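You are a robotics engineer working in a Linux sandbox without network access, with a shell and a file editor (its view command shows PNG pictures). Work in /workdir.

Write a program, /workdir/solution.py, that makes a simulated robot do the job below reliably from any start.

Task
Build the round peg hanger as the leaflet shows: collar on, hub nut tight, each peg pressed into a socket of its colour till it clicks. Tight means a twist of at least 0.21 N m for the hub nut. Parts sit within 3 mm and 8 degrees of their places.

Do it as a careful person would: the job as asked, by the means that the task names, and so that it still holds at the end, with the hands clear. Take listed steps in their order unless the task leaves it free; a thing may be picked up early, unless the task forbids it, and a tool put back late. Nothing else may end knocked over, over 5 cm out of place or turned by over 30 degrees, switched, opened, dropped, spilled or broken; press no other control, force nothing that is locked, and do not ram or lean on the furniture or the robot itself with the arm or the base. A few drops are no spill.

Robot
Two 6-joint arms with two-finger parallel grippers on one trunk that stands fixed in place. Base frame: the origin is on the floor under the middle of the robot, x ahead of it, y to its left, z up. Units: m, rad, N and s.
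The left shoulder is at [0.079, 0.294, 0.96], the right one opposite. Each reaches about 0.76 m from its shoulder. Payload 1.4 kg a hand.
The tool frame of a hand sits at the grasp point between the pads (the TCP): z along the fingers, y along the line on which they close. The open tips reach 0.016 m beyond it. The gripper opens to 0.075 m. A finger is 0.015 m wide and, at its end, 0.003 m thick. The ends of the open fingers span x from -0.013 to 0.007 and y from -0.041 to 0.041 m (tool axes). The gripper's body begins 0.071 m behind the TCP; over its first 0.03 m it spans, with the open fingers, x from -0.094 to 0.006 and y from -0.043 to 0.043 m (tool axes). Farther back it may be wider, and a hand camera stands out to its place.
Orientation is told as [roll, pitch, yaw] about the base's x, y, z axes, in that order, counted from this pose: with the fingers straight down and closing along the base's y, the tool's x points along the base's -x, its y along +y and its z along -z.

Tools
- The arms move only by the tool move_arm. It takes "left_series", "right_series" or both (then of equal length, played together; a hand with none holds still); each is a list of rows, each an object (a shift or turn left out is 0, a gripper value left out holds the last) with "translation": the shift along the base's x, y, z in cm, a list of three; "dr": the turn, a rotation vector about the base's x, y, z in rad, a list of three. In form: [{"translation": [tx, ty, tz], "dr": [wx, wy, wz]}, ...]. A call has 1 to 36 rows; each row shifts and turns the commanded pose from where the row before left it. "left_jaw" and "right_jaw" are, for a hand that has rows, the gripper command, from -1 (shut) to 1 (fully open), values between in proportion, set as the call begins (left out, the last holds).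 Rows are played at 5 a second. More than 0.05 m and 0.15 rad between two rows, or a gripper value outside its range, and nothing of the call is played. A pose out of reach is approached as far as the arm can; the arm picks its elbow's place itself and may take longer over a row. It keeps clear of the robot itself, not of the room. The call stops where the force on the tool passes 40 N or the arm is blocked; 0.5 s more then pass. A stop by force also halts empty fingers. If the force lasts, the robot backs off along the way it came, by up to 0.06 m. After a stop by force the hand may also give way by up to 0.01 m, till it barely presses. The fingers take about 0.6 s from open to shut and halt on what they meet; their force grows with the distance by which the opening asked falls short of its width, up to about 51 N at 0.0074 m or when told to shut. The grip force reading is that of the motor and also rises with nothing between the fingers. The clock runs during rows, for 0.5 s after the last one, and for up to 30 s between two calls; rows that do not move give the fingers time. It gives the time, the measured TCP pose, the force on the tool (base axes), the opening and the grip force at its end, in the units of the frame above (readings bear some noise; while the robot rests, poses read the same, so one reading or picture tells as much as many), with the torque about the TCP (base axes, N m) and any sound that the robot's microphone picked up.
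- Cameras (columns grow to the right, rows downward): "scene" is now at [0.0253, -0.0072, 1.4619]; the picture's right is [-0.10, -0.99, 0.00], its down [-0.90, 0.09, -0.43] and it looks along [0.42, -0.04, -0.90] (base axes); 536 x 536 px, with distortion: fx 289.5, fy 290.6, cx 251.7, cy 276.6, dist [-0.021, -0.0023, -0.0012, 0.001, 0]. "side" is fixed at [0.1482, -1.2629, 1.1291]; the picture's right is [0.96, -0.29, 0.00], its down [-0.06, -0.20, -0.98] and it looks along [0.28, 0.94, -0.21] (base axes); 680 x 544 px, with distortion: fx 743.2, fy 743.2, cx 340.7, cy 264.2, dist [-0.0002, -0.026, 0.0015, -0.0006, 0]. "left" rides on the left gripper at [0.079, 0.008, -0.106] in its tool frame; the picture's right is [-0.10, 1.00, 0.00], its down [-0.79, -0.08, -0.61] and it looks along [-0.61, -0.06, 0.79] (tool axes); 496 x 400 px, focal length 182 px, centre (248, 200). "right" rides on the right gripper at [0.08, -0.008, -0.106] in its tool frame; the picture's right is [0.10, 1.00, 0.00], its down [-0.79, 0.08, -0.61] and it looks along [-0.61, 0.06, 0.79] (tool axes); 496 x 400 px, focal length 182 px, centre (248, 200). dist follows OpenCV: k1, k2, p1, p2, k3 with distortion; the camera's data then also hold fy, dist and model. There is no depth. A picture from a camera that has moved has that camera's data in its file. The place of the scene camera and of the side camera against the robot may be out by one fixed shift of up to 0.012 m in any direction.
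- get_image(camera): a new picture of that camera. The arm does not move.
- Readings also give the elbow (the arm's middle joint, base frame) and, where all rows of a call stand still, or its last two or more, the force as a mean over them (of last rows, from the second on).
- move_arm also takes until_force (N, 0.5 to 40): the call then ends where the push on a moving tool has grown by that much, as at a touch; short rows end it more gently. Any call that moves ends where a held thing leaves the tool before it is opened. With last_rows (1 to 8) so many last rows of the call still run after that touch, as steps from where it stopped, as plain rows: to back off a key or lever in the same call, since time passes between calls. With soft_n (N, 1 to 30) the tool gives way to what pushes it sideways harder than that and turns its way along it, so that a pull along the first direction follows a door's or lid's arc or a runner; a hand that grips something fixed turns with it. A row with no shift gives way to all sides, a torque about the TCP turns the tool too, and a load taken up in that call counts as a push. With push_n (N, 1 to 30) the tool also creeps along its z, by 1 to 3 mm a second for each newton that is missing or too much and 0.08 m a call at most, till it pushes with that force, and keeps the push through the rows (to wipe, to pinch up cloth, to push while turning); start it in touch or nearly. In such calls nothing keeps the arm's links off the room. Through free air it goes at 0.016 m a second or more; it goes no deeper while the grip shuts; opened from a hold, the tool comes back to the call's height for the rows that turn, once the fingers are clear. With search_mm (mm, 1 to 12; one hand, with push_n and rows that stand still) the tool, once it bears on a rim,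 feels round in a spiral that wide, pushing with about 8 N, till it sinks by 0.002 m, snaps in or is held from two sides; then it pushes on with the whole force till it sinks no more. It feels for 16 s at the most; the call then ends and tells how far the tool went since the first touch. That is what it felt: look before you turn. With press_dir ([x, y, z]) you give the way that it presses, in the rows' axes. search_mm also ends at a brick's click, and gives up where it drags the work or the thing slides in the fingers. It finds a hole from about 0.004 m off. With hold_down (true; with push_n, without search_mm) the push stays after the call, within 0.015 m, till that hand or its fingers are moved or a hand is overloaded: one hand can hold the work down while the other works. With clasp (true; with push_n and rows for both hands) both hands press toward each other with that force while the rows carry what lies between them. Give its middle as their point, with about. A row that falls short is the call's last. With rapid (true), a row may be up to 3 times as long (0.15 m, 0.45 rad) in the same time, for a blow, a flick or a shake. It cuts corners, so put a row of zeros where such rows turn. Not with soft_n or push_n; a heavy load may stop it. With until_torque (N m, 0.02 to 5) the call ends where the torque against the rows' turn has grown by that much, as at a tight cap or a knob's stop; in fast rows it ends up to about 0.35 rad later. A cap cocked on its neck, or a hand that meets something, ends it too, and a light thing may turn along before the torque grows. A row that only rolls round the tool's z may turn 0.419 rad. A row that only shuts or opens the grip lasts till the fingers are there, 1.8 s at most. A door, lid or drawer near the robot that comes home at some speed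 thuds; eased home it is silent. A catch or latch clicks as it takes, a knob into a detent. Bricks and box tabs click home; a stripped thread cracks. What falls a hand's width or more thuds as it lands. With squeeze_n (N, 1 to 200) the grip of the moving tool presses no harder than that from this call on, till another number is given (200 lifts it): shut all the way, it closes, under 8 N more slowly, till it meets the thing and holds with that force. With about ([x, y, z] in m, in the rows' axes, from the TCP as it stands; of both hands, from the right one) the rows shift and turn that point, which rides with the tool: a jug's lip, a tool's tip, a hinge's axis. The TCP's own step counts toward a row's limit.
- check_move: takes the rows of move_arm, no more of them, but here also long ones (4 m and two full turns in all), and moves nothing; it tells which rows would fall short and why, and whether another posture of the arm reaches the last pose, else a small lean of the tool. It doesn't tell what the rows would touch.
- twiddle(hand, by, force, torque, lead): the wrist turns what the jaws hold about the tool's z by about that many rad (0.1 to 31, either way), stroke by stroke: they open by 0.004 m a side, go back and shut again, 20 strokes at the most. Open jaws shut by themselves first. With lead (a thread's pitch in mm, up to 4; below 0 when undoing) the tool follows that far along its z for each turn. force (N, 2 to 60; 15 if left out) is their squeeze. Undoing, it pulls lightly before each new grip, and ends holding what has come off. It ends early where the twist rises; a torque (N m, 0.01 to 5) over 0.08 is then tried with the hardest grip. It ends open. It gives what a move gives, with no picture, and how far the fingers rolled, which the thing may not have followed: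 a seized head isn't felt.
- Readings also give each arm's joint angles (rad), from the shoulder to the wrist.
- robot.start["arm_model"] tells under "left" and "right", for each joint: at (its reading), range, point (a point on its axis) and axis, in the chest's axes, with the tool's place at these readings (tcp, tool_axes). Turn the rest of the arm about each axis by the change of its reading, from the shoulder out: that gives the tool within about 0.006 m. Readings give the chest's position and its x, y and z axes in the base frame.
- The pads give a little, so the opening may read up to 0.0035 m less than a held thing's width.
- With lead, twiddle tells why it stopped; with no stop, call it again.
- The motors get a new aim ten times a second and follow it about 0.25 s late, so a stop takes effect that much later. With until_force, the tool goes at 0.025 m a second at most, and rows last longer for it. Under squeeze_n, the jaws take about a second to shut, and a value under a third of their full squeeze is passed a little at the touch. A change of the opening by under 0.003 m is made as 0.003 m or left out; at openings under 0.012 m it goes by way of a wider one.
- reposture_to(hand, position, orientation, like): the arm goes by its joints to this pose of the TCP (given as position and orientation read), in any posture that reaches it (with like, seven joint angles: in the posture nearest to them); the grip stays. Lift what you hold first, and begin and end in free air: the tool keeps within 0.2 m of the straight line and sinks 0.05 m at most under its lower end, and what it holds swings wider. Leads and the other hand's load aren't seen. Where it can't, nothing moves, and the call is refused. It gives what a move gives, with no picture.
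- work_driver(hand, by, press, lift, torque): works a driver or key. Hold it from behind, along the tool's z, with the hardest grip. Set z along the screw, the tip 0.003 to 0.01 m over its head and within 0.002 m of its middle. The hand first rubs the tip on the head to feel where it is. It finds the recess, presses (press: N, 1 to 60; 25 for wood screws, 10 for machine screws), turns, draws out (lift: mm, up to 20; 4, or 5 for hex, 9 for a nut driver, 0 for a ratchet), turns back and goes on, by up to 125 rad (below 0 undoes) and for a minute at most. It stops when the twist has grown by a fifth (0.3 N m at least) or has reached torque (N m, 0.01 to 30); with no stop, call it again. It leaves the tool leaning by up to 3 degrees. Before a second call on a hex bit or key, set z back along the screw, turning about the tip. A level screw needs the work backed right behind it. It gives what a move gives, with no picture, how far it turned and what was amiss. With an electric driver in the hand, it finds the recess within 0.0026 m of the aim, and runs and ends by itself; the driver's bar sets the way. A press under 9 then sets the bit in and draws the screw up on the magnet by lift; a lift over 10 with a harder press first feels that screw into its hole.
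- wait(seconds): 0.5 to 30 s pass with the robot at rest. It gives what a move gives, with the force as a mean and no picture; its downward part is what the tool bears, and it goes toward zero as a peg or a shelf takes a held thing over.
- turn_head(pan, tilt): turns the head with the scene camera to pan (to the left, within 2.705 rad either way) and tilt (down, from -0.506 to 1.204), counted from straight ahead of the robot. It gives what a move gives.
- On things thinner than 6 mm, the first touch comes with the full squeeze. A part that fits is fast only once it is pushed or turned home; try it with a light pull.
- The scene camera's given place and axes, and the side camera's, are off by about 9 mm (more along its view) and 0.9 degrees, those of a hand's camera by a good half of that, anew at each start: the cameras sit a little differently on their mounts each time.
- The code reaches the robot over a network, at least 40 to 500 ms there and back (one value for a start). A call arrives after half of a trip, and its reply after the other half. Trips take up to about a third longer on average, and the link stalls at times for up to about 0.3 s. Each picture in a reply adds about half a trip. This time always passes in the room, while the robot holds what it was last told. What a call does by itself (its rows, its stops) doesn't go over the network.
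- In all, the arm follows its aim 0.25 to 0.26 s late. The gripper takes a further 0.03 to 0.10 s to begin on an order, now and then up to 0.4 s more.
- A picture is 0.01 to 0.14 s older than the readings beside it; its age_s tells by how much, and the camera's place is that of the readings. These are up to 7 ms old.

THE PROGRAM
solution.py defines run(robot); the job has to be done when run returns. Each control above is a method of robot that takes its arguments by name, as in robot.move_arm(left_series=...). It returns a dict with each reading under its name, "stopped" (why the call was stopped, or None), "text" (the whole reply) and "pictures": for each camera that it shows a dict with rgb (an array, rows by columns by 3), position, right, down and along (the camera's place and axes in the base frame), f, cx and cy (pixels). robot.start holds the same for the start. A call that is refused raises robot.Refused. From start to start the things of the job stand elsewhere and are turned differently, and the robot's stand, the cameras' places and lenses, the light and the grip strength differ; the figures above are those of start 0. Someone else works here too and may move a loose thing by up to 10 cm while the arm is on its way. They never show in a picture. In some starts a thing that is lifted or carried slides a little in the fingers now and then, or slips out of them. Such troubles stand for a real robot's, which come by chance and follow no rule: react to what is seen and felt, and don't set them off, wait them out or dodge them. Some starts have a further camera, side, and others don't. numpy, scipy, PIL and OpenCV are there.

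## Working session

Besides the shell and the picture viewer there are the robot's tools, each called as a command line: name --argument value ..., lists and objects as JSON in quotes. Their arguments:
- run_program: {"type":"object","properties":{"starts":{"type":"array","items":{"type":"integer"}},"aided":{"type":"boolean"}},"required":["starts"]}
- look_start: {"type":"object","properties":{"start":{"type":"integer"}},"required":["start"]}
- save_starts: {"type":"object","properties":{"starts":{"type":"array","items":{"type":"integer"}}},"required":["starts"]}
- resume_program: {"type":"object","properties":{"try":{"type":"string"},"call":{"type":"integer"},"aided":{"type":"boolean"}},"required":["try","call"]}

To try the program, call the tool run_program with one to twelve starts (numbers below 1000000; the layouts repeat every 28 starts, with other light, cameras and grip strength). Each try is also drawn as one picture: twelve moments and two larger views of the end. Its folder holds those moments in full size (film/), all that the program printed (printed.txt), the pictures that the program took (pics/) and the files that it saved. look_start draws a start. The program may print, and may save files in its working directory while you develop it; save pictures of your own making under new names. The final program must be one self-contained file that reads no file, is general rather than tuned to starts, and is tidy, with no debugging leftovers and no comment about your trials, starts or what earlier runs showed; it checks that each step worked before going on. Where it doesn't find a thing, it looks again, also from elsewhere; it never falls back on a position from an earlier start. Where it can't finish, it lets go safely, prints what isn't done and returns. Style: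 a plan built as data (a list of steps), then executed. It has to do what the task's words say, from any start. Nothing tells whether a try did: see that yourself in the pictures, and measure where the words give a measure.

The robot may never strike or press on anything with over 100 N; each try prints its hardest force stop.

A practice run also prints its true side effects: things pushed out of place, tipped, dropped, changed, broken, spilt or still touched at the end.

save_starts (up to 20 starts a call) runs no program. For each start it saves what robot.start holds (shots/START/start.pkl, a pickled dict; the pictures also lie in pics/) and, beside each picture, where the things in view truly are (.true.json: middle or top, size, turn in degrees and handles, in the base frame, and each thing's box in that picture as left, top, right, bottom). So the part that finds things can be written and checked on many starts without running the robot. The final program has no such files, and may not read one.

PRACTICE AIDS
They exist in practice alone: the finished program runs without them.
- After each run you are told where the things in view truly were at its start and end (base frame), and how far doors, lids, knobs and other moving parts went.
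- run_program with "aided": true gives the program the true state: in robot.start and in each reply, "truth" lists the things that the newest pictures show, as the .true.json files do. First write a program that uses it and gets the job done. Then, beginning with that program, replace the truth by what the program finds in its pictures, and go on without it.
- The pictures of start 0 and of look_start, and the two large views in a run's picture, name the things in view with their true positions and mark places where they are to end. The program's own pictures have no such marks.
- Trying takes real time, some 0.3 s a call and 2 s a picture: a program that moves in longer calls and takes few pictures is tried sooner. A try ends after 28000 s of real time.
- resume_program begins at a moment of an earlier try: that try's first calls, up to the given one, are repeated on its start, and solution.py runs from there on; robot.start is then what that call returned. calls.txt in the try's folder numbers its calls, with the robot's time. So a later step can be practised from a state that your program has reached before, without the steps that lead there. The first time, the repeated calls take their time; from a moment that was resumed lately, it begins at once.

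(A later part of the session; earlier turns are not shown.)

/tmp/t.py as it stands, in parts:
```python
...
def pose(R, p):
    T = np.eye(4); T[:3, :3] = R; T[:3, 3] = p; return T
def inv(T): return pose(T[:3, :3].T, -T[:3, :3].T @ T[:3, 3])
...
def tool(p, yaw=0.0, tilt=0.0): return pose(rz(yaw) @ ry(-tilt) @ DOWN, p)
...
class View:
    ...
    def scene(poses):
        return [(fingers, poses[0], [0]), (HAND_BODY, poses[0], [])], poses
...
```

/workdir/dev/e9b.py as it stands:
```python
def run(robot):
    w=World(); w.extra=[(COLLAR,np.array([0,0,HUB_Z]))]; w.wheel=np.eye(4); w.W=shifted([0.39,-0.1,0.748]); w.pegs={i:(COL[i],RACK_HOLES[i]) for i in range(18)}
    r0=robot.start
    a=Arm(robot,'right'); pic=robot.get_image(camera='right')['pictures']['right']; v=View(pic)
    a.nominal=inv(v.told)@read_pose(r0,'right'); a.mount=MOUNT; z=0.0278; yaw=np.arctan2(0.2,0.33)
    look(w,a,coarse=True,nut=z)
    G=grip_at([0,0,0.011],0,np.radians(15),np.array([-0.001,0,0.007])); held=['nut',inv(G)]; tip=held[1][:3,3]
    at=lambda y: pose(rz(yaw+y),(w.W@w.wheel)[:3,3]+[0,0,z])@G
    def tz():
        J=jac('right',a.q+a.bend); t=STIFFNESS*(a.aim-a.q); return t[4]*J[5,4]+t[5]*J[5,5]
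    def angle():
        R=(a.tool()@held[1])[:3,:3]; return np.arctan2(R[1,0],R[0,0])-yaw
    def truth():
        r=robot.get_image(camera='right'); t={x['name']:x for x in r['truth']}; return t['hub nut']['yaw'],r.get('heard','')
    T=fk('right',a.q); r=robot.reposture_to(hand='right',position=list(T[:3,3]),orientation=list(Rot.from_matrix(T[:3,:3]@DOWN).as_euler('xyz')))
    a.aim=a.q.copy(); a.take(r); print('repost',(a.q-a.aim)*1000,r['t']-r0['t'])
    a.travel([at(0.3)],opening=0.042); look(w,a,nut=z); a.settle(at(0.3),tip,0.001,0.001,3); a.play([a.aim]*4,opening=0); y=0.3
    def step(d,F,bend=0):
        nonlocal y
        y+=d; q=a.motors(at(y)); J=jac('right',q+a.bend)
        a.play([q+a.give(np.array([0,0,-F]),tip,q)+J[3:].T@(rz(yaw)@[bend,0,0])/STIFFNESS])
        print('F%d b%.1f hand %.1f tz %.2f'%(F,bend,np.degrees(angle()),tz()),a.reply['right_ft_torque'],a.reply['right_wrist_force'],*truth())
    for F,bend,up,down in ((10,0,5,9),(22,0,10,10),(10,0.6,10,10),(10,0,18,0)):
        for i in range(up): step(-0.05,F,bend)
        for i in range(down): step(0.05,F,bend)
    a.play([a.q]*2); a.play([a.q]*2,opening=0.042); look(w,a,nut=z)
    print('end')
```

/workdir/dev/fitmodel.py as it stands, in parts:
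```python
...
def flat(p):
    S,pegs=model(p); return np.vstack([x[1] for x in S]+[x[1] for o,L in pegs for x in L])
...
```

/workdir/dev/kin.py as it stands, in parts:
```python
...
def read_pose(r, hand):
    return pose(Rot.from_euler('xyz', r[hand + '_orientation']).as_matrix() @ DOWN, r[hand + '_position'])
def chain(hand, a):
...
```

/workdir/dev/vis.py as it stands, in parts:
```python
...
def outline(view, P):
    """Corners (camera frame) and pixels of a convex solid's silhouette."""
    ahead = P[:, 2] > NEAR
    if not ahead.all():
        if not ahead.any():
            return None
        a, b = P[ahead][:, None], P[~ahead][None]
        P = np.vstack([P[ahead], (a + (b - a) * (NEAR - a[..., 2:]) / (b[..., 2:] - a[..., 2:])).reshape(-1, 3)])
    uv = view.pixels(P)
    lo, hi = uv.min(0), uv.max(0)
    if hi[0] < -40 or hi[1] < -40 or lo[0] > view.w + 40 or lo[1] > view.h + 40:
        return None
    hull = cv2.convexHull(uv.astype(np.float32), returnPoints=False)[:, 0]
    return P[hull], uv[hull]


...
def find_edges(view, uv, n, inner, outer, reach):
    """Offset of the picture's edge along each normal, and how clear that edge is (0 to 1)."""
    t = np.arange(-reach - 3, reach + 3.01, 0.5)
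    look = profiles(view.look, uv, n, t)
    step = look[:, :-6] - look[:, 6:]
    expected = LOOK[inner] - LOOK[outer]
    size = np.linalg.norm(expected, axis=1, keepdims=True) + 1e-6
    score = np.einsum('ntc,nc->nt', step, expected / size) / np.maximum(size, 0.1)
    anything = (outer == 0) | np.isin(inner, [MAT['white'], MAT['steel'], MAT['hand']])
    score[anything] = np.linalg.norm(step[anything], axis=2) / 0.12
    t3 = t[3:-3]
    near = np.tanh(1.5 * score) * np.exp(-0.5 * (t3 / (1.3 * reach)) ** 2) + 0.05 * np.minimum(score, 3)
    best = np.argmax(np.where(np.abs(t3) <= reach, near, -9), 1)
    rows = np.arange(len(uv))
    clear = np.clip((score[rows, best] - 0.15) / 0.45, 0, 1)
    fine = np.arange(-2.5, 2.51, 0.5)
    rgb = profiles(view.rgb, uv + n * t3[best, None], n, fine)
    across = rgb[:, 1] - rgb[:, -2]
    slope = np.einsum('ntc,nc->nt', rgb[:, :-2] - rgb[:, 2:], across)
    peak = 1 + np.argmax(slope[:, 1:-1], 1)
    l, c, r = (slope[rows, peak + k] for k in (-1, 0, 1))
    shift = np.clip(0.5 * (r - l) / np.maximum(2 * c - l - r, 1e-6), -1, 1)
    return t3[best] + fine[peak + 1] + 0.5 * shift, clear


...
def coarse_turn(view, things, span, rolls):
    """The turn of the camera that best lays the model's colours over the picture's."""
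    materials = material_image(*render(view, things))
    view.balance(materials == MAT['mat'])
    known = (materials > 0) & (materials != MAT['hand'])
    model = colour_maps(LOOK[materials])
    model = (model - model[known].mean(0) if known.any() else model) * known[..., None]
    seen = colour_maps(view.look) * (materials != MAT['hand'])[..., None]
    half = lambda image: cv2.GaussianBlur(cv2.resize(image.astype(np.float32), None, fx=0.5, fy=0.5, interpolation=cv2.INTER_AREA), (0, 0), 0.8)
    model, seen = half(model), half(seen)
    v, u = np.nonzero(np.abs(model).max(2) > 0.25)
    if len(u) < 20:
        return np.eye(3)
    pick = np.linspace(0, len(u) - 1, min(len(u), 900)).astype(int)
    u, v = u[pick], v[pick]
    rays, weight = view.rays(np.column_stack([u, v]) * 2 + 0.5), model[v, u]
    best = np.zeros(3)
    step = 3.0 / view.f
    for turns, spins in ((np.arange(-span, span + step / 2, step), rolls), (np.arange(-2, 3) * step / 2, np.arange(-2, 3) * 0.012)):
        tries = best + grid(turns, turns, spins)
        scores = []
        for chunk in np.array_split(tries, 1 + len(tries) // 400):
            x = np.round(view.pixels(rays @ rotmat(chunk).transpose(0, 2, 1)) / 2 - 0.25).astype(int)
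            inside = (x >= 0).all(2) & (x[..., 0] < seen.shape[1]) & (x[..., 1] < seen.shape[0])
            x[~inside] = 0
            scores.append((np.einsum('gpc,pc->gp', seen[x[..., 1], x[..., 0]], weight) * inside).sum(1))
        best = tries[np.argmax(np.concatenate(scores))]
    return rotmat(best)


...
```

```bash
mkdir -p /workdir/src && cd /workdir && cat > src/1_geometry.py <<'E'
"""Builds the round peg hanger: collar on, hub nut tight, each peg clicked into a socket of its colour.

The head camera finds the work. A hand's camera then lays a model of the kit over its picture, which tells
where the fingers, the wheel and the part truly are before every grip and every fit.
"""
import itertools
from functools import partial

import cv2
import numpy as np
from numpy.linalg import inv, norm
from scipy.optimize import linear_sum_assignment
from scipy.spatial import cKDTree
from scipy.spatial.transform import Rotation


class Trouble(Exception):
    """Something did not go as it should."""


# ---------------------------------------------------------------- poses

def shift(p):
    T = np.tile(np.eye(4), np.shape(p)[:-1] + (1, 1))
    T[..., :3, 3] = p
    return T


def up(z):
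    return shift(np.multiply.outer(z, [0, 0, 1]))


def turn(axis, angle):
    i, j = (axis + 1) % 3, (axis + 2) % 3
    T = np.tile(np.eye(4), np.shape(angle) + (1, 1))
    T[..., i, i] = T[..., j, j] = np.cos(angle)
    T[..., j, i], T[..., i, j] = np.sin(angle), -np.sin(angle)
    return T


rx, ry, rz = (partial(turn, axis) for axis in range(3))


def twist(x):
    """The pose with the shift x[:3] and the rotation vector x[3:]."""
    x = np.asarray(x, float)
    T = shift(x[..., :3])
    T[..., :3, :3] = Rotation.from_rotvec(x[..., 3:]).as_matrix()
    return T


def untwist(T):
    return np.r_[T[:3, 3], Rotation.from_matrix(T[:3, :3]).as_rotvec()]


def step_between(A, B):
    """Shift and turn from pose A to pose B, in the base's axes."""
    return np.r_[B[:3, 3] - A[:3, 3], untwist(B @ inv(A))[3:]]


def apply(T, points):
    if np.ndim(points) == 1:
        return T[..., :3, :3] @ points + T[..., :3, 3]
    return points @ T[..., :3, :3].swapaxes(-1, -2) + T[..., None, :3, 3]


def lean(T):
    """The angle between a pose's z and the vertical."""
    return np.arccos(np.clip(T[..., 2, 2], -1, 1))


def grid(*axes):
    return np.stack(np.meshgrid(*axes, indexing='ij'), -1).reshape(-1, len(axes)).astype(float)


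def spread(half, step):
    return np.arange(-round(half / step), round(half / step) + 1) * step


def circle(count):
    return np.arange(count) * 2 * np.pi / count


# ---------------------------------------------------------------- the arms' kinematics

SIDE = {'left': 1.0, 'right': -1.0}
DOWN = ry(np.pi)
SHOULDER, UPPER_ARM, FOREARM, FOREARM_BEND, WRIST = 0.02, 0.264, np.hypot(0.245, 0.06), np.arctan2(0.06, 0.245), 0.074
FLANGE = DOWN @ shift([0.044, 0, 0.1663])
# For each joint: the way to it from the one before, and its axis.
LINKS = [(np.eye(4), 2), (shift([SHOULDER, 0, 0]), 1), (up(UPPER_ARM) @ ry(-FOREARM_BEND), 1),
         (up(FOREARM) @ ry(FOREARM_BEND - np.pi), 1), (up(-WRIST), 0), (np.eye(4), 2)]
LOW = np.array([-2.58, -1.536, 0.24, -1.536, -1.536, -2.059])
HIGH = np.array([2.58, 2.059, 3.054, 1.536, 1.536, 2.059])
FULL_STRETCH = UPPER_ARM + FOREARM - 0.003


def arm_base(hand):
    return np.array([0.06, 0.3 * SIDE[hand], 0.96])


def joint_frames(hand, q):
    frames = [shift(arm_base(hand))]
    for (link, axis), angle in zip(LINKS, np.moveaxis(q, -1, 0)):
        frames.append(frames[-1] @ link @ turn(axis, angle))
    return frames[1:]


def forward(hand, q):
    return joint_frames(hand, q)[-1] @ FLANGE


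def jacobian(hand, q, point=np.zeros(3)):
    """How a point of the tool shifts, and the tool turns, with each joint."""
    frames = joint_frames(hand, q)
    at = apply(frames[-1] @ FLANGE, point)
    axes = np.array([T[:3, axis] for T, (_, axis) in zip(frames, LINKS)])
    return np.hstack([np.cross(axes, at - [T[:3, 3] for T in frames]), axes]).T


def wrist_angles(M):
    return np.arctan2(M[..., 0, 2], M[..., 2, 2]), np.arcsin(np.clip(-M[..., 1, 2], -1, 1)), np.arctan2(M[..., 1, 0], M[..., 1, 1])


def inverse(hand, T):
    """Joint angles for tool poses, as near as the arm gets, and the stretch that is left over."""
    W = T @ inv(FLANGE)
    x, y, z = np.moveaxis(W[..., :3, 3] - arm_base(hand), -1, 0)
    swing = np.arctan2(y, x)
    pitch, roll, spin = wrist_angles(rz(-swing) @ W)
    out, high = np.hypot(x, y) - SHOULDER + WRIST * np.sin(pitch), z + WRIST * np.cos(pitch)
    stretch = np.hypot(out, high)
    cosine = (np.clip(stretch, 0.02, FULL_STRETCH) ** 2 - UPPER_ARM ** 2 - FOREARM ** 2) / (2 * UPPER_ARM * FOREARM)
    elbow = np.arccos(cosine)
    lift = np.arctan2(out, high) - np.arctan2(FOREARM * np.sin(elbow), UPPER_ARM + FOREARM * cosine)
    elbow = elbow + FOREARM_BEND
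    return np.stack([swing, lift, elbow, pitch + np.pi - lift - elbow, roll, spin], -1), FULL_STRETCH - stretch


def read_pose(reply, hand):
    roll, pitch, yaw = reply[hand + '_orientation']
    return shift(reply[hand + '_position']) @ rz(yaw) @ ry(pitch) @ rx(roll) @ DOWN


E
cat > src/2_shapes.py <<'E'
# ---------------------------------------------------------------- the kit and the hand, as convex solids

def disc(radius, z0, z1, x=0.0, y=0.0, sides=16):
    return np.array([[x + radius * np.cos(a), y + radius * np.sin(a), z] for z in (z0, z1) for a in circle(sides)])


def box(x0, x1, y0, y1, z0, z1):
    return grid([x0, x1], [y0, y1], [z0, z1])


# Both the bench's frame and the wheel's lie on the mat, in the middle of their thing.
MAT_X, MAT_Y, TABLE_Z, RACK_Z = 0.149, 0.379, -0.008, 0.012
HUB_Z, SOCKET_Z, STUD_Z, THREAD_PITCH = 0.012, 0.0155, 0.0435, 0.00125
RING_HEIGHT, STEM = 0.016, 0.010
RACK_ROWS = (-0.075, 0.005, 0.085)
RACK_HOLES = shift(grid(RACK_ROWS, [-0.332, -0.277, -0.222, 0.222, 0.277, 0.332], [RACK_Z]))
COLOURS = ('white', 'red', 'yellow', 'blue')
SOCKETS = ([(COLOURS[1 + i % 3], shift(apply(rz(a), [0.128, 0, SOCKET_Z]))) for i, a in enumerate(circle(12))]
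           + [('white', shift(apply(rz(a + np.pi / 6), [0.068, 0, SOCKET_Z]))) for a in circle(6)])
# Every place on the wheel, with the kind of part that belongs there.
SEATS = [('collar', up(HUB_Z)), ('nut', up(HUB_Z + RING_HEIGHT))] + SOCKETS

BENCH = ([('wood', box(-MAT_X - 0.025, MAT_X + 0.03, -MAT_Y - 0.05, MAT_Y + 0.03, TABLE_Z, TABLE_Z)),
          ('mat', box(-MAT_X, MAT_X, -MAT_Y, MAT_Y, 0, 0))]
         + [('wood', box(x - 0.0118, x + 0.0118, s * 0.2003, s * 0.3537, 0, RACK_Z)) for s in (1, -1) for x in RACK_ROWS])
RIM_PIECE = np.vstack([apply(rz(a), grid([0.1246, 0.132], [0], [0, 0.0102])) for a in circle(36)[:2]])
WHEEL = ([('teal', apply(rz(a), RIM_PIECE)) for a in circle(36)]
         + [('teal', apply(rz(a + np.pi / 6), box(0, 0.128, -0.0031, 0.0031, 0, 0.010))) for a in circle(6)]
         + [('teal', disc(0.0177, 0, HUB_Z, sides=24))]
         + [('teal', disc(0.0089, 0, 0.0145, *T[:2, 3])) for _, T in SOCKETS]
         + [(colour, disc(0.0092, 0.0148, SOCKET_Z, *T[:2, 3])) for colour, T in SOCKETS]
         + [('hole', disc(0.0032, SOCKET_Z, SOCKET_Z, *T[:2, 3], sides=10)) for _, T in SOCKETS])
STUD = [[('teal', disc(0.004, HUB_Z, 0.026, sides=12))], [('steel', disc(0.004, HUB_Z + RING_HEIGHT, STUD_Z, sides=12))]]

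# For keeping clear, things are filled with balls of this radius.
BALL = 0.007
BENCH_BALLS = np.vstack([grid([x - 0.005, x + 0.005], s * np.arange(0.206, 0.35, 0.006), [RACK_Z - BALL])
                         for s in (1, -1) for x in RACK_ROWS])
WHEEL_BALLS = np.vstack([apply(rz(circle(120)), [0.128, 0, 0.004]), grid([0], [0], np.arange(0.005, STUD_Z - 0.004, 0.004))]
                        + [apply(rz(a + np.pi / 6), grid(np.arange(0.006, 0.128, 0.006), [0], [0.003])) for a in circle(6)]
                        + [disc(0.003, SOCKET_Z - BALL, 0, *T[:2, 3], sides=4) for _, T in SOCKETS])


class Peg:
    """A peg about the seat of its flange. Its stem points down z and its legs spread along y."""
    opening, widths = 0.036, (0.008, 0.026)
    pad = np.array([-0.003, 0, 0])
    tip = np.array([0, 0, -STEM])
    spins = rz(circle(2))
    easy_tilt = np.radians(18)

    def __init__(self, colour):
        size = 1.25 if colour == 'white' else 1.0
        legs = [[(s * 0.0066, 0.033), (s * 0.0098, 0.0045), (s * 0.008, 0.0045), (0, 0.036)] for s in (1, -1)]
        head = [(s * y, z) for s in (1, -1) for y, z in ((0.0036, 0.060), (0.0066, 0.0445), (0.0066, 0.033))]
        slabs = [size * np.array([[x, y, z] for x in (-0.0058, 0.0058) for y, z in side]) for side in legs + [head]]
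        pieces = [disc(0.0028, -STEM, 0, sides=10), disc(0.0062, 0, 0.002, sides=12), disc(0.002, 0, 0.035 * size, sides=6)]
        self.material, self.body = colour, [(colour, points) for points in pieces + slabs]
        self.top, self.grip_z, self.middle = 0.060 * size, 0.048 * size, np.array([0, 0, 0.027 * size])
        self.balls = np.vstack([grid([0], [0], np.linspace(-0.004, self.top - 0.005, 14)),
                                grid([0], [-0.004 * size, 0.004 * size], np.linspace(0.006, 0.02, 3))])
        self.faces = [0, np.pi / 2]

    def solids(self, eye, sunk):
        return self.body[1:] if sunk else self.body

    def poses_at_rest(self):
        """Ways to lie on a level top, about the middle."""
        return [rz(a) @ ry(np.pi / 2) @ rz(side) for a in circle(24) for side in (0, np.pi / 2)]


class Ring:
    """The collar or the nut, about the middle of its underside."""
    opening, widths = 0.042, (0.022, 0.033)
    pad = np.array([0, 0, 0.007])
    tip = np.zeros(3)
    spins = rz(circle(36))
    easy_tilt = np.radians(15)
    top, grip_z, middle = RING_HEIGHT, 0.011, np.array([0, 0, RING_HEIGHT / 2])
    faces = [0]

    def __init__(self, material, radius, boss):
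        self.material, self.boss = material, boss
        self.body = [(material, disc(0.009, 0, boss))] * (boss > 0) + [(material, disc(radius, boss, RING_HEIGHT, sides=24))]
        self.balls = disc(radius - BALL, BALL, RING_HEIGHT - BALL, sides=8)

    def solids(self, eye, sunk):
        ends = [0] * int(eye[2] < 0) + [RING_HEIGHT] * int(eye[2] > RING_HEIGHT)
        return self.body + [('hole', disc(0.0045, z, z, sides=12)) for z in ends if self.boss and not sunk]

    def poses_at_rest(self):
        """Ways to lie on a level top or over an edge, about the middle."""
        tilted = [rz(a) @ ry(tilt) for a in circle(12) for tilt in (0.45, 0.85, np.pi / 2)]
        return [np.eye(4)] + tilted + [ry(np.pi)] * (self.boss > 0)


SHAPES = {'collar': Ring('black', 0.015, 0), 'nut': Ring('orange', 0.014, 0.005), **{colour: Peg(colour) for colour in COLOURS}}

# Sections of a finger: z, front x, back x, thickness.
FINGER = np.array([[15.5, 5.5, 3.5, 0.2], [12, 7, -3.7, 1.4], [2, 7, -12.8, 3.4], [-12, 7, -22.2, 5.6],
                   [-26, 7, -30.1, 11.1], [-40, 7, -41, 17.1], [-54, 7, -55, 22.8]]) / 1000
HAND_BODY = [('unknown', box(-0.094, 0.009, -0.08, 0.08, -0.1, -0.050))]
CAMERA = np.array([0.079, 0, -0.106])
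FULL_OPENING = 0.075


def finger_sections(width):
    """Triangles across each finger, from the tip back."""
    return np.array([[[[x, s * (width / 2 + y), z] for x, y in ((front, thick), (front, -0.001), (back, -0.001))]
                      for z, front, back, thick in FINGER] for s in (1, -1)])


def finger_solids(width):
    return [('hand', np.vstack(cuts[i:i + 2])) for cuts in finger_sections(width) for i in range(len(cuts) - 1)]


def hand_points(width):
    """Points on the outside of the fingers, the gripper's body and the camera."""
    cuts = finger_sections(width)
    cuts = np.concatenate([cuts, (cuts[:, 1:] + cuts[:, :-1]) / 2], 1)
    fingers = np.concatenate([cuts, (cuts[:, :, :1] + cuts[:, :, 2:]) / 2], 2).reshape(-1, 3)
    body = grid([-0.094, -0.045, 0.007], spread(0.06, 0.015), [-0.071])
    boom = grid([0.025, 0.04, 0.055], [0], [-0.1])
    camera = CAMERA + np.vstack([0.017 * s * np.eye(3) + [0, y, 0] for s in (1, -1) for y in (-0.008, 0.008)])
    return np.vstack([fingers, body, boom, camera])


E
cat > src/3_vision.py <<'E'
# ---------------------------------------------------------------- pictures

# The look of each material against the mat: red-green, yellow-blue and brightness.
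MATERIALS = {'unknown': (0, 0, 0), 'mat': (0, 0, 0), 'wood': (.11, .18, .04), 'teal': (-.27, -.05, 0), 'red': (.38, .20, -.03),
             'yellow': (.06, .28, .08), 'blue': (-.11, -.27, -.03), 'white': (0, .01, .12), 'hole': (0, 0, -.14),
             'steel': (0, 0, .06), 'orange': (.28, .28, .04), 'black': (0, 0, -.22), 'hand': (0, 0, -.16)}
CODE = {name: i for i, name in enumerate(MATERIALS)}
LOOK = np.array(list(MATERIALS.values()))
NEAR = 0.012


def ramp(x, x0, x1):
    return np.clip((x - x0) / (x1 - x0), 0, 1)


class View:
    """An undistorted picture with its pinhole data and the look of each pixel."""

    def __init__(self, picture):
        rgb = np.ascontiguousarray(picture['rgb'])
        self.f = float(picture['f'])
        self.centre = np.array([picture['cx'], picture['cy']]) - 0.5
        if 'dist' in picture:
            old, new = (np.array([[self.f, 0, self.centre[0]], [0, fy, self.centre[1]], [0, 0, 1]]) for fy in (picture['fy'], self.f))
            rgb = cv2.undistort(rgb, old, np.array(picture['dist'], float), None, new)
        self.rgb = cv2.GaussianBlur(rgb.astype(np.float32), (0, 0), 0.6)
        self.h, self.w = rgb.shape[:2]
        axes = Rotation.from_matrix(np.array([picture['right'], picture['down'], picture['along']]).T)
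        self.told = twist(np.r_[picture['position'], axes.as_rotvec()])
        self.balance(np.zeros((self.h, self.w), bool))

    def balance(self, mat):
        """Takes the colour of the pixels that show the mat as neutral."""
        pixels = self.rgb[mat]
        pixels = pixels[pixels.max(1) < 245]
        grey = np.full(3, 120.0)
        if len(pixels) > 200:
            total = pixels.sum(1, keepdims=True) + 1
            grey = np.median(pixels / total, axis=0) * np.median(total)
        r, g, b = np.moveaxis((self.rgb + 4) / (grey + 4).astype(np.float32), -1, 0)
        total = r + g + b
        self.look = np.dstack([(r - g) / (total + 0.15), (r + g - 2 * b) / (2 * total + 0.3), 0.2 * np.log(total / 3)])

    def pixels(self, P):
        return P[..., :2] / P[..., 2:] * self.f + self.centre

    def rays(self, uv):
        return np.concatenate([(uv - self.centre) / self.f, np.ones(uv.shape[:-1] + (1,))], -1)

    def on_plane(self, uv, T):
        """The points (camera frame) where the pixels' rays meet the xy plane of T."""
        rays = self.rays(uv)
        return rays * (T[:3, 3] @ T[:3, 2] / (rays @ T[:3, 2]))[..., None]


def sample(image, uv):
    uv = uv.astype(np.float32)
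    return cv2.remap(image, uv[..., 0], uv[..., 1], cv2.INTER_LINEAR)


def likeness(look, material):
    """How much pixels look like a material, from 0 to 1."""
    red, yellow, bright = np.moveaxis(look, -1, 0)
    strength = np.hypot(red, yellow)
    if material == 'black':
        return ramp(bright, -0.10, -0.17) * ramp(strength, 0.16, 0.10)
    if material == 'white':
        return ramp(bright, 0.03, 0.07) * ramp(strength, 0.10, 0.06)
    weak, strong, width = {'wood': (0.04, 0.2, 0.25), 'teal': (0.04, 0.12, 0.5), 'blue': (0.06, 0.14, 0.4), 'red': (0.08, 0.2, 0.22),
                           'yellow': (0.1, 0.2, 0.2), 'orange': (0.2, 0.3, 0.22)}[material]
    off = np.angle((red + 1j * yellow) / complex(*MATERIALS[material][:2]))
    return (ramp(strength, weak, strong) * np.exp(-0.5 * (off / width) ** 2)).astype(np.float32)


def outline(view, P):
    """Corners (camera frame) and pixels of a convex solid's silhouette."""
    ahead = P[:, 2] > NEAR
    if not ahead.all():
        if not ahead.any():
            return None
        a, b = P[ahead][:, None], P[~ahead][None]
        P = np.vstack([P[ahead], (a + (b - a) * (NEAR - a[..., 2:]) / (b[..., 2:] - a[..., 2:])).reshape(-1, 3)])
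    uv = view.pixels(P)
    if (uv.max(0) < -40).any() or (uv.min(0) > [view.w + 40, view.h + 40]).any():
        return None
    hull = cv2.convexHull(uv.astype(np.float32), returnPoints=False)[:, 0]
    return (P[hull], uv[hull]) if len(hull) > 2 else None


class Painting:
    """The model as a camera should see it. Things are (solids, pose in the camera frame, poses that move it), back to front."""

    def __init__(self, view, things):
        self.view, self.things = view, things
        self.solid = np.zeros((2 * view.h, 2 * view.w), np.int32)
        material, owner, self.corners = [0], [-1], [None]
        for k, (solids, T, _) in enumerate(things):
            for name, points in solids:
                shape = outline(view, apply(T, points))
                if shape is not None:
                    cv2.fillConvexPoly(self.solid, np.round((shape[1] * 2 + 0.5) * 8).astype(np.int32), len(owner), shift=3)
                    material.append(CODE[name]), owner.append(k), self.corners.append(shape[0])
        self.material, self.owner = np.array(material), np.array(owner)

    def materials(self):
        return self.material[self.solid[::2, ::2]]

    def moved_by(self, block):
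        """The pixels of the things that a pose moves."""
        return np.array([block in thing[2] for thing in self.things] + [False])[self.owner][self.solid[::2, ::2]]

    def edges(self, spacing):
        """Visible points on the outlines: place, normal in the picture, inner and outer material, and thing."""
        view, material = self.view, self.material
        chosen = [i for i, k in enumerate(self.owner) if i and self.things[k][2]]
        if not chosen:
            raise Trouble('the camera does not face the work')
        A = np.vstack([self.corners[i] for i in chosen])
        B = np.vstack([np.roll(self.corners[i], -1, 0) for i in chosen])
        index = np.concatenate([np.full(len(self.corners[i]), i) for i in chosen])
        a, along = view.pixels(A), view.pixels(B) - view.pixels(A)
        length = norm(along, axis=1) + 1e-9
        ends = np.cumsum(length)
        at = np.arange(spacing / 2, ends[-1], spacing)
        e = np.searchsorted(ends, at)
        t = (1 - (ends[e] - at) / length[e])[:, None]
        uv = a[e] + along[e] * t
        P = view.rays(uv) / ((1 - t) / A[e, 2:] + t / B[e, 2:])
        n = along[e][:, ::-1] * [1, -1] / length[e, None]
        keep = ((uv > 4) & (uv < [view.w - 5, view.h - 5])).all(1)
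        P, uv, n, index = P[keep], uv[keep], n[keep], index[e][keep]
        within, inner, outer, beyond = (self.solid[tuple(np.round((uv + d * n) * 2 + 0.5).astype(int).T[::-1])]
                                        for d in (-1.8, -0.8, 1.0, 2.2))
        own, other = material[index], material[outer]
        keep = ((inner == index) & (outer < index) & (other != own) & (material[beyond] == other) & (material[within] == own)
                & (own > 0) & ((other > 0) | (own != CODE['wood'])))
        return P[keep], n[keep], own[keep], other[keep], self.owner[index][keep]


def find_edges(view, uv, n, inner, outer, reach):
    """The offset of the picture's edge along each normal, and how clear that edge is (0 to 1)."""
    t = spread(reach + 3, 0.5)
    look = sample(view.look, uv[:, None] + n[:, None] * t[:, None])
    step, t = look[:, :-6] - look[:, 6:], t[3:-3]
    expected = LOOK[inner] - LOOK[outer]
    size = norm(expected, axis=1, keepdims=True) + 1e-6
    score = np.einsum('ntc,nc->nt', step, expected / size) / np.maximum(size, 0.1)
    anything = (outer == 0) | np.isin(inner, [CODE['white'], CODE['steel'], CODE['hand']])
    score[anything] = norm(step[anything], axis=2) / 0.12
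    near = np.tanh(1.5 * score) * np.exp(-0.5 * (t / (1.3 * reach)) ** 2) + 0.05 * np.minimum(score, 3)
    best, rows = np.argmax(np.where(np.abs(t) <= reach, near, -9), 1), np.arange(len(uv))
    fine = spread(2.5, 0.5)
    rgb = sample(view.rgb, uv[:, None] + n[:, None] * (t[best, None] + fine)[..., None])
    slope = np.einsum('ntc,nc->nt', rgb[:, :-2] - rgb[:, 2:], rgb[:, 1] - rgb[:, -2])
    peak = 1 + np.argmax(slope[:, 1:-1], 1)
    before, top, after = (slope[rows, peak + k] for k in (-1, 0, 1))
    between = np.clip(0.5 * (after - before) / np.maximum(2 * top - before - after, 1e-6), -1, 1)
    return t[best] + fine[peak + 1] + 0.5 * between, ramp(score[rows, best], 0.15, 0.6)


def edge_jacobian(view, P, n, T):
    """How the edges' offsets change when the thing at T (camera frame) moves by a twist in its own frame."""
    g = np.column_stack([n, -(n * P[:, :2]).sum(1) / P[:, 2]]) * view.f / P[:, 2:] @ T[:3, :3]
    return np.hstack([g, np.cross(apply(inv(T), P), g)])


def fit_poses(view, scene, poses, sigmas, reaches, priors=None):
    """Fits several poses to the picture at once. Gives them, and how many of each one's edges were found and sought.

    scene(poses) gives the things to paint, and for each pose the frame that it sets.
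    """
    priors = poses if priors is None else priors
    stiff = np.diag(np.concatenate(sigmas) ** -2.0)
    found = sought = np.zeros(len(poses))
    for reach in reaches:
        things, frames = scene(poses)
        P, n, inner, outer, owner = Painting(view, things).edges(2.5)
        if len(P) < 8:
            break
        offset, clear = find_edges(view, view.pixels(P), n, inner, outer, reach)
        moved = np.array([[b in thing[2] for b in range(len(poses))] for thing in things])[owner]
        J = np.hstack([edge_jacobian(view, P, n, T) * moved[:, b, None] for b, T in enumerate(frames)])
        off = np.concatenate([untwist(inv(prior) @ T) for prior, T in zip(priors, poses)])
        x = np.zeros(len(off))
        for scale in np.geomspace(reach, max(0.2 * reach, 0.5), 8):
            weight = clear / (1 + ((offset - J @ x) / scale) ** 2) ** 2
            x = np.linalg.solve(J.T @ (J * weight[:, None]) + stiff, J.T @ (weight * offset) - stiff @ off)
        poses = [T @ twist(step) for T, step in zip(poses, x.reshape(-1, 6))]
        block = np.array([max(thing[2], default=0) for thing in things])[owner]
        found = np.bincount(block, (clear > 0.3) & (np.abs(offset - J @ x) < 0.9), len(poses))
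        sought = np.bincount(block, minlength=len(poses))
    return poses, found, sought


def match_colours(view, things, block, floor, frame, stages):
    """The move, within a frame, that best lays the colours of what a pose moves over those of the picture.

    Each stage is a list of twists to try after the best one so far.
    """
    painting = Painting(view, things)
    materials, chosen = painting.materials(), painting.moved_by(block)
    colours = ('teal', 'red', 'yellow', 'blue', 'wood')
    model = np.dstack([likeness(LOOK, name)[materials] for name in colours])
    around = (cv2.dilate(chosen.astype(np.uint8), np.ones((9, 9))) > 0) & (materials > 0) & (materials != CODE['hand'])
    move = np.eye(4)
    if around.sum() < 50:
        return move
    model = cv2.GaussianBlur((model - model[around].mean(0)).astype(np.float32) * around[..., None], (0, 0), 1.5)
    seen = cv2.GaussianBlur(np.dstack([likeness(view.look, name) * (materials != CODE['hand']) for name in colours]), (0, 0), 1.5)
    seen[[0, -1]] = seen[:, [0, -1]] = 0
    v, u = np.nonzero(around)
    pick = np.random.default_rng(0).permutation(len(u))[:1500]
    points = apply(inv(frame), view.on_plane(np.column_stack([u, v])[pick], floor))
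    weight = model[v[pick], u[pick]]
    for stage in stages:
        tries, scores = move @ twist(stage), []
        for some in np.array_split(tries, 1 + len(tries) // 300):
            x = np.clip(np.round(view.pixels(apply(frame @ some, points))), 0, [view.w - 1, view.h - 1]).astype(int)
            scores.append(np.einsum('gpc,pc->g', seen[x[..., 1], x[..., 0]], weight))
        move = tries[np.argmax(np.concatenate(scores))]
    return move


def match_outline(view, things, block, frame, twists):
    """The move, within its frame, that lays the outline of what a pose moves on the clearest edges."""
    P, n, _, _, owner = Painting(view, things).edges(3.0)
    own = np.array([block in thing[2] for thing in things])[owner]
    if own.sum() < 8:
        return np.eye(4)
    moves = twist(twists)
    uv = view.pixels(apply(frame @ moves, apply(inv(frame), P[own])))
    step = sample(view.look, uv + 1.2 * n[own]) - sample(view.look, uv - 1.2 * n[own])
    return moves[np.argmax(np.tanh(norm(step, axis=2) / 0.12).mean(1))]


def planar(shift_range, shift_step, turns):
    return grid(spread(shift_range, shift_step), spread(shift_range, shift_step), [0], [0], [0], turns)


E
```

```text
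(no output)
```

```bash
cd /workdir && cat > src/4_work.py <<'E'
# ---------------------------------------------------------------- what is where

FREE, FLAT = [0.03] * 3 + [0.1] * 3, np.array([1, 1, 1e-3, 1e-3, 1e-3, 1])
WIDE_REACHES, CLOSE_REACHES = (8, 6, 4, 2.5, 2, 2), (4, 3, 2, 2)
SEARCH_X, SEARCH_Y, SEARCH_STEP = np.arange(-0.2, 0.185, 0.002), spread(MAT_Y + 0.14, 0.002), 0.002


class Part:
    """A part, what it is on (the bench, the wheel, an arm, or None while that isn't known) and its pose there."""

    def __init__(self, kind, on=None, pose=None):
        self.kind, self.shape = kind, SHAPES[kind]
        self.put(on, pose, sunk=on is not None)

    def put(self, on, pose=None, sunk=False, seat=None):
        self.on, self.pose, self.sunk, self.seat = on, pose, sunk, seat

    def play(self):
        """How far its pose may be out."""
        if isinstance(self.shape, Ring):
            return [1e-6, 1e-6, 0.002, 1e-6, 1e-6, 1e-6] if self.sunk else [0.003] * 3 + [0.05, 0.05, 1e-6]
        return [0.001] * 3 + [0.03, 0.03, 0.1] if self.sunk else [0.002] * 3 + [0.04] * 3


class Sight:
    """A picture and the poses fitted to it: the bench in the camera's frame, the wheel on the bench, and some parts."""

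    def __init__(self, work, view, bench, parts=(), arm=None):
        self.work, self.view, self.parts, self.arm = work, view, list(parts), arm
        self.poses = [bench, work.wheel] + [part.pose for part in parts]
        self.found = self.sought = np.zeros(len(self.poses))

    def scene(self, poses):
        wheel = poses[0] @ poses[1]
        holders = {'bench': (poses[0], [0]), 'wheel': (wheel, [0, 1])}
        if self.arm:
            holders[self.arm] = (self.arm.mount, [])
        frames = [poses[0], wheel] + [holders[part.on][0] @ pose for part, pose in zip(self.parts, poses[2:])]
        standing, held = [((solids, wheel, [0, 1]), solids[0][1][-1, 2]) for solids in STUD], []
        for part in self.work.parts:
            if part.on in holders:
                T, blocks = holders[part.on]
                if part in self.parts:
                    block = 2 + self.parts.index(part)
                    T, blocks = frames[block], blocks + [block]
                else:
                    T = T @ part.pose
                thing = (part.shape.solids(inv(T)[:3, 3], part.sunk), T, blocks)
                (held if part.on is self.arm else standing).append((thing, part.pose[2, 3] + part.shape.top))
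        eye, to_bench = inv(poses[0])[:3, 3], inv(poses[0])
        standing.sort(key=lambda entry: 0.05 * entry[1] - norm((to_bench @ entry[0][1])[:2, 3] - eye[:2]))
        things = [(BENCH, poses[0], [0]), (WHEEL, wheel, [0, 1])] + [thing for thing, _ in standing + held]
        if self.arm:
            things += [(finger_solids(self.arm.width), self.arm.mount, []), (HAND_BODY, self.arm.mount, [])]
        return things, frames

    def paint(self):
        return Painting(self.view, self.scene(self.poses)[0])

    def balance(self):
        self.view.balance(self.paint().materials() == CODE['mat'])

    def fit(self, reaches, bench=FREE, wheel=0.002, loosen=1):
        sigmas = [bench, FLAT * [wheel, wheel, wheel, 1e-3, 1e-3, 10 * wheel]] + [np.multiply(p.play(), loosen) for p in self.parts]
        self.poses, self.found, self.sought = fit_poses(self.view, self.scene, self.poses, sigmas, reaches)

    def support(self, *blocks):
        """The share of their edges that the picture bears out."""
        return self.found[list(blocks)].sum() / (self.sought[list(blocks)].sum() + 3)

    def match(self, block, frame, stages):
        return match_colours(self.view, self.scene(self.poses)[0], block, self.poses[0] @ up(0.005), frame, stages)

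    def seek_camera(self):
        """Turns the camera till the model's colours lie on the picture's."""
        step = 3 / self.view.f
        stages = [grid([0], [0], [0], spread(0.15, step), spread(0.15, step), spread(0.1, 0.05)),
                  grid([0], [0], [0], spread(step, step / 2), spread(step, step / 2), spread(0.024, 0.012))]
        self.poses[0] = self.match(0, np.eye(4), stages) @ self.poses[0]

    def seek_wheel(self, distance):
        """Shifts and turns the wheel till its colours lie on the picture's."""
        stages = [planar(distance, 0.006, [0]), planar(0.004, 0.002, spread(np.pi / 2, 0.03))]
        self.poses[1] = self.poses[1] @ self.match(1, self.poses[0] @ self.poses[1], stages)

    def share(self, part):
        """How much the picture shows a part's colour where the part should be."""
        pixels = self.paint().moved_by(2 + self.parts.index(part))
        return likeness(self.view.look[pixels], part.shape.material).sum() / (pixels.sum() + 5)

    def unexplained(self, material):
        """For each pixel, how much it shows a material that the model has no account of."""
        alike = {'orange': ('red', 'yellow'), 'red': ('orange',), 'yellow': ('orange',), 'blue': ('teal',), 'white': ('steel',),
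                 'black': ('hand',)}[material] + (material,)
        known = np.isin(self.paint().materials(), [CODE[name] for name in alike]).astype(np.uint8)
        return likeness(self.view.look, material) * (1 - cv2.dilate(known, np.ones((3, 3))))

    def spots(self, kind):
        """Places on the bench, likeliest first, where a part of this kind may lie."""
        shape = SHAPES[kind]
        places = grid(SEARCH_X, SEARCH_Y, [0.006])
        P = apply(self.poses[0], places)
        uv = np.where(P[:, 2:] > NEAR, self.view.pixels(P), -9).reshape(len(SEARCH_X), -1, 2)
        top = sample(self.unexplained(shape.material).astype(np.float32), uv)
        inner = cv2.GaussianBlur(top, (0, 0), 0.006 / SEARCH_STEP)
        r = np.hypot(*np.meshgrid(*[spread(0.07, SEARCH_STEP)] * 2))
        ring = (np.abs(r - (0.04 if isinstance(shape, Ring) else 0.06)) < 0.008).astype(np.float32)
        score = inner - 3 * cv2.filter2D(top, -1, ring / ring.sum(), borderType=cv2.BORDER_REPLICATE)
        peaks = np.flatnonzero((score == cv2.dilate(score, np.ones((21, 21)))) & (score > 0.08))
        return [(score.flat[i], places[i]) for i in peaks[np.argsort(-score.flat[peaks])]]


class Work:
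    """The bench (mat and racks) in the base frame, the wheel on it, and the parts."""

    def __init__(self):
        self.bench, self.wheel = shift([0.45, 0, 0.75]), np.eye(4)
        self.parts = [Part('collar'), Part('nut')]

    def frame(self, on):
        return self.bench if on == 'bench' else self.bench @ self.wheel if on == 'wheel' else on.tool()

    def where(self, part):
        return self.frame(part.on) @ part.pose

    def find_bench(self, view):
        """Finds the wheel and the mat in a picture of the head's camera."""
        sight = Sight(self, view, inv(view.told) @ self.bench)
        sight.poses[0] = sight.poses[0] @ sight.match(1, sight.poses[0], [planar(0.3, 0.008, [0]), planar(0.008, 0.002, [0])])
        sight.poses[0] = sight.poses[0] @ sight.match(0, sight.poses[0], [planar(0, 1, spread(0.8, 0.02))])
        sight.balance()
        sight.seek_wheel(0.012)
        sight.fit((5, 4, 3, 2, 2, 2), wheel=0.01)
        sight.balance()
        return sight

    def read_racks(self, sight):
        """The colour of the peg in each hole of the racks, or None."""
        eye = inv(sight.poses[0])[:3, 3]
        order = np.argsort(-norm(RACK_HOLES[:, :2, 3] - eye[:2], axis=1))
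        painting = Painting(sight.view, [(SHAPES['red'].body[3:], sight.poses[0] @ RACK_HOLES[i], [i]) for i in order])
        colours = []
        for i in range(len(RACK_HOLES)):
            look = sight.view.look[painting.moved_by(i)]
            shares = [likeness(look, colour).sum() / (len(look) + 5) for colour in COLOURS]
            colours.append(shares)
        return colours


E
cat > /tmp/tb.py <<'E'
import pickle,json,time,glob
from PIL import Image
np.set_printoptions(precision=2,suppress=True,linewidth=220)
C=json.load(open('dev/centres.json'))
def truth(s):
    T={}
    for f in glob.glob(f'shots/{s}/pics/*.true.json'):
        d=json.load(open(f))
        for t in (d if isinstance(d,list) else d.get('things',d)):
            if 'hub' in t['name']: T[t['name'][4:]]=np.array(t['centre'])
    return T
COL=[dict(r='red',b='blue',w='white',y='yellow')[c] for c in 'yyyrrrybbbrbwwwwww']
for s in range(28):
    st=pickle.load(open(f'shots/{s}/start.pkl','rb')); w=Work(); v=View(st['pictures']['scene']); t0=time.time()
    g=w.find_bench(v); B=v.told@g.poses[0]; c=np.array([C[str(s)][0]-.005,C[str(s)][1],.748])
    sh=np.array(w.read_racks(g))
    print(s,'%.1fs'%(time.time()-t0),'sup %.2f %.2f'%(g.support(0),g.support(1)),((untwist(B)-np.r_[c,0,0,0])*1000).round(),(untwist(g.poses[1])[[0,1,5]]*1000).round(),''.join(COLOURS[k][0] if r[k]>.15 else '-' for r,k in zip(sh,sh.argmax(1))),'min own %.2f max other %.2f'%(min(sh[i,COLOURS.index(COL[i])] for i in range(18)),max(np.delete(sh[i],COLOURS.index(COL[i])).max() for i in range(18))))
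    w.parts+=[Part(k,'bench',T) for k,T in zip(COL,RACK_HOLES)]; g.fit((3,2,2)); T=truth(s)
    for k in ('collar','nut'):
        print('     ',k,[('%.2f'%a,int(1000*norm(p[:2]+c[:2]-T[k][:2]))) for a,p in g.spots(k)[:4]],end='')
    print()
E
cat src/[1-4]*.py /tmp/tb.py > /tmp/t.py && python3 /tmp/t.py
```

```text
0 0.8s sup 0.66 0.57 [-10.   1. -13.   4.  13. -19.] [ 0. -0.  4.] yyyrrrybbbr-wwww-- min own 0.00 max other 0.02
      collar [('0.57', 181), ('0.51', 11), ('0.45', 334), ('0.40', 286)]      nut [('0.12', 11), ('0.08', 75)]
1 0.8s sup 0.61 0.57 [-15.   4.  -7.   1.  15.   5.] [ 1. -1. -2.] yyyrrrybbbrbwwwww- min own 0.08 max other 0.01
      collar [('0.87', 217), ('0.33', 172), ('0.33', 260), ('0.30', 688)]      nut [('0.27', 8)]
2 0.7s sup 0.60 0.61 [ -8. -12. -14. -11.  -0.  -1.] [ 2.  1. -3.] yyyrrrybbbrbwww--- min own 0.01 max other 0.09
      collar [('0.79', 204), ('0.61', 363), ('0.35', 12), ('0.33', 327)]      nut []
3 0.8s sup 0.66 0.59 [-10.   2.   0.   2.   6.  -3.] [ 1. -0. -0.] yyyrrrybbbrbww---- min own 0.00 max other 0.11
      collar [('0.97', 1), ('0.64', 185), ('0.44', 183), ('0.40', 230)]      nut [('0.69', 4), ('0.09', 601), ('0.08', 402)]
4 0.7s sup 0.53 0.52 [  0. -14.   3. -14.  -8.  -7.] [ 2. -0.  2.] yyyrr-ybbbr------- min own 0.00 max other 0.02
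      collar [('0.75', 165), ('0.61', 294), ('0.44', 286), ('0.43', 12)]      nut [('0.18', 5)]
5 0.7s sup 0.56 0.70 [ -7.  -0. -17.   4.   5. -13.] [ 3. -1. -6.] yyyrrrybbbrbw-w--- min own 0.00 max other 0.01
      collar [('0.84', 249), ('0.61', 691), ('0.38', 157), ('0.31', 702)]      nut [('0.51', 14)]
6 0.7s sup 0.59 0.57 [-8. -7. -6. -9.  5. -3.] [ 2. -1.  3.] yyyrrrybbbrb------ min own 0.01 max other 0.10
      collar [('0.67', 222), ('0.64', 372), ('0.34', 12), ('0.31', 319)]      nut []
7 0.7s sup 0.66 0.70 [ 10.   7.   8.  18. -28.   6.] [2. 1. 2.] yyyrrrybbbr-ww-ww- min own 0.07 max other 0.01
      collar [('0.73', 219), ('0.43', 706), ('0.38', 152), ('0.33', 10)]      nut [('0.90', 2)]
8 0.7s sup 0.63 0.58 [-18.   1. -18.   8.   2.  -7.] [ 1. -1.  1.] yyyrrrybbbrbw-www- min own 0.08 max other 0.01
      collar [('0.82', 294), ('0.38', 286), ('0.29', 371), ('0.22', 191)]      nut [('0.23', 11)]
9 0.7s sup 0.67 0.54 [-8. -7. -8. -6.  5.  5.] [1. 1. 3.] yyyrrrybbbrbwww--- min own 0.05 max other 0.05
      collar [('0.76', 6), ('0.37', 189), ('0.36', 175), ('0.30', 238)]      nut [('0.48', 6)]
10 0.7s sup 0.66 0.57 [ 10.  -2. -22. -18.   7.  -8.] [ 1. -1.  3.] yyyrrrybbbrbwww--- min own 0.00 max other 0.05
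      collar [('0.55', 726), ('0.48', 306), ('0.39', 322), ('0.35', 12)]      nut [('0.34', 12), ('0.11', 301)]
11 0.8s sup 0.65 0.56 [  1.  16. -17.  -8.  -7.   7.] [ 1. -0.  2.] yyyrrrybbbrbww-w-- min own 0.13 max other 0.09
      collar [('0.74', 7), ('0.63', 211), ('0.54', 274), ('0.34', 62)]      nut [('0.40', 5)]
12 0.7s sup 0.64 0.71 [ -1.  -9. -12.  14. -22.  14.] [ 5.  1. -4.] yyyrrrybbbrbw----- min own 0.01 max other 0.02
      collar [('0.83', 259), ('0.81', 165), ('0.55', 689), ('0.44', 274)]      nut [('0.10', 6)]
13 0.7s sup 0.66 0.53 [  6.  22. -13.   8.   4.  -0.] [ 0. -1.  4.] yyyrrrybbbrbwww--- min own 0.01 max other 0.03
      collar [('0.76', 203), ('0.74', 272), ('0.65', 738), ('0.52', 644)]      nut [('0.38', 10), ('0.13', 174), ('0.10', 515)]
14 0.7s sup 0.53 0.64 [ 8. -9. -8.  8.  8.  8.] [ 0.  2. -9.] yyyrrrybbbrbwww--- min own 0.00 max other 0.05
      collar [('0.74', 313), ('0.68', 693), ('0.43', 335), ('0.38', 362)]      nut [('0.71', 3)]
15 0.7s sup 0.55 0.68 [ 18.  21. -11.  15. -20.   3.] [ 5. -2. -1.] yyyrrrybbbrb---w-- min own 0.00 max other 0.02
      collar [('0.39', 419), ('0.36', 374), ('0.33', 290), ('0.32', 245)]      nut []
16 0.7s sup 0.59 0.52 [  2. -16. -14.  -9.   7.   2.] [ 1. -0. -3.] yyyrrrybbbrbw----- min own 0.10 max other 0.01
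      collar [('0.58', 667), ('0.39', 11), ('0.23', 241), ('0.23', 55)]      nut [('0.55', 5)]
17 0.7s sup 0.62 0.61 [  4.   3.  -6.  22. -12.  37.] [  5.   2. -13.] yyyrrrybbbrbww---- min own 0.07 max other 0.02
      collar [('0.86', 5), ('0.79', 230), ('0.60', 380), ('0.56', 202)]      nut [('0.69', 2)]
18 0.7s sup 0.59 0.72 [ 12.  -5. -12. -15.  -7.  10.] [ 2. -2.  1.] yyyrrrybbbrbww---- min own 0.00 max other 0.02
      collar [('0.62', 629), ('0.39', 12), ('0.35', 135), ('0.32', 189)]      nut [('0.31', 5)]
19 0.7s sup 0.69 0.67 [  9.  10.  -3.  14. -12.  13.] [ 6.  1. -7.] yyyrrrybbbrb------ min own 0.04 max other 0.02
      collar [('0.55', 224), ('0.47', 11), ('0.45', 246), ('0.41', 280)]      nut [('0.21', 5)]
20 0.7s sup 0.66 0.46 [-18.   5.  -7.   8.  11.  12.] [  1.   1. -12.] yyyrrrybbbr-w----- min own 0.00 max other 0.13
      collar [('0.71', 167), ('0.54', 297), ('0.46', 11), ('0.33', 238)]      nut [('0.51', 9)]
21 0.7s sup 0.53 0.62 [-11.  -5. -20.  14.  30.   5.] [ 1. -1. -8.] yyyrrrybbbrbwwww-- min own 0.06 max other 0.01
      collar [('0.87', 255), ('0.51', 659), ('0.43', 671), ('0.41', 193)]      nut []
22 0.7s sup 0.55 0.71 [-31. -10.  -9.   1.  20.   2.] [ 3.  1. -3.] yyyrrrybbbrbwww--- min own 0.00 max other 0.10
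      collar [('0.50', 237), ('0.47', 681), ('0.37', 285), ('0.30', 190)]      nut []
23 0.7s sup 0.69 0.62 [ 6. 10. -8. 12. -1.  6.] [ 4. -2.  1.] yyyrrrybbbrbw-w--- min own 0.00 max other 0.03
      collar [('0.61', 673), ('0.49', 12), ('0.47', 212), ('0.39', 165)]      nut [('0.23', 8), ('0.10', 108)]
24 0.7s sup 0.51 0.58 [ -7. -14. -21.   1.   1.  18.] [ 5.  2. -9.] yyyr-rybbb-------- min own 0.00 max other 0.10
      collar [('0.94', 0), ('0.88', 360), ('0.74', 206), ('0.55', 112)]      nut []
25 0.7s sup 0.63 0.64 [ 0.  7. -6. 12.  6. 13.] [ 5.  2. -4.] yyyrrrybbbrbwww-w- min own 0.06 max other 0.09
      collar [('0.77', 329), ('0.46', 432), ('0.38', 400), ('0.22', 12)]      nut [('0.91', 1)]
26 0.8s sup 0.70 0.54 [-4. 13.  3.  1.  3. 11.] [0. 0. 3.] yyyrrrybbbrbww---- min own 0.05 max other 0.05
      collar [('0.41', 219), ('0.41', 674), ('0.41', 288), ('0.40', 12)]      nut [('0.12', 9)]
27 0.7s sup 0.67 0.69 [  1.  -2.  -4.  -9. -17.   5.] [ 6. -1.  4.] yyyrrrybbbrbww---- min own 0.01 max other 0.01
      collar [('0.90', 298), ('0.44', 352), ('0.44', 214), ('0.33', 285)]      nut [('0.35', 5)]
```

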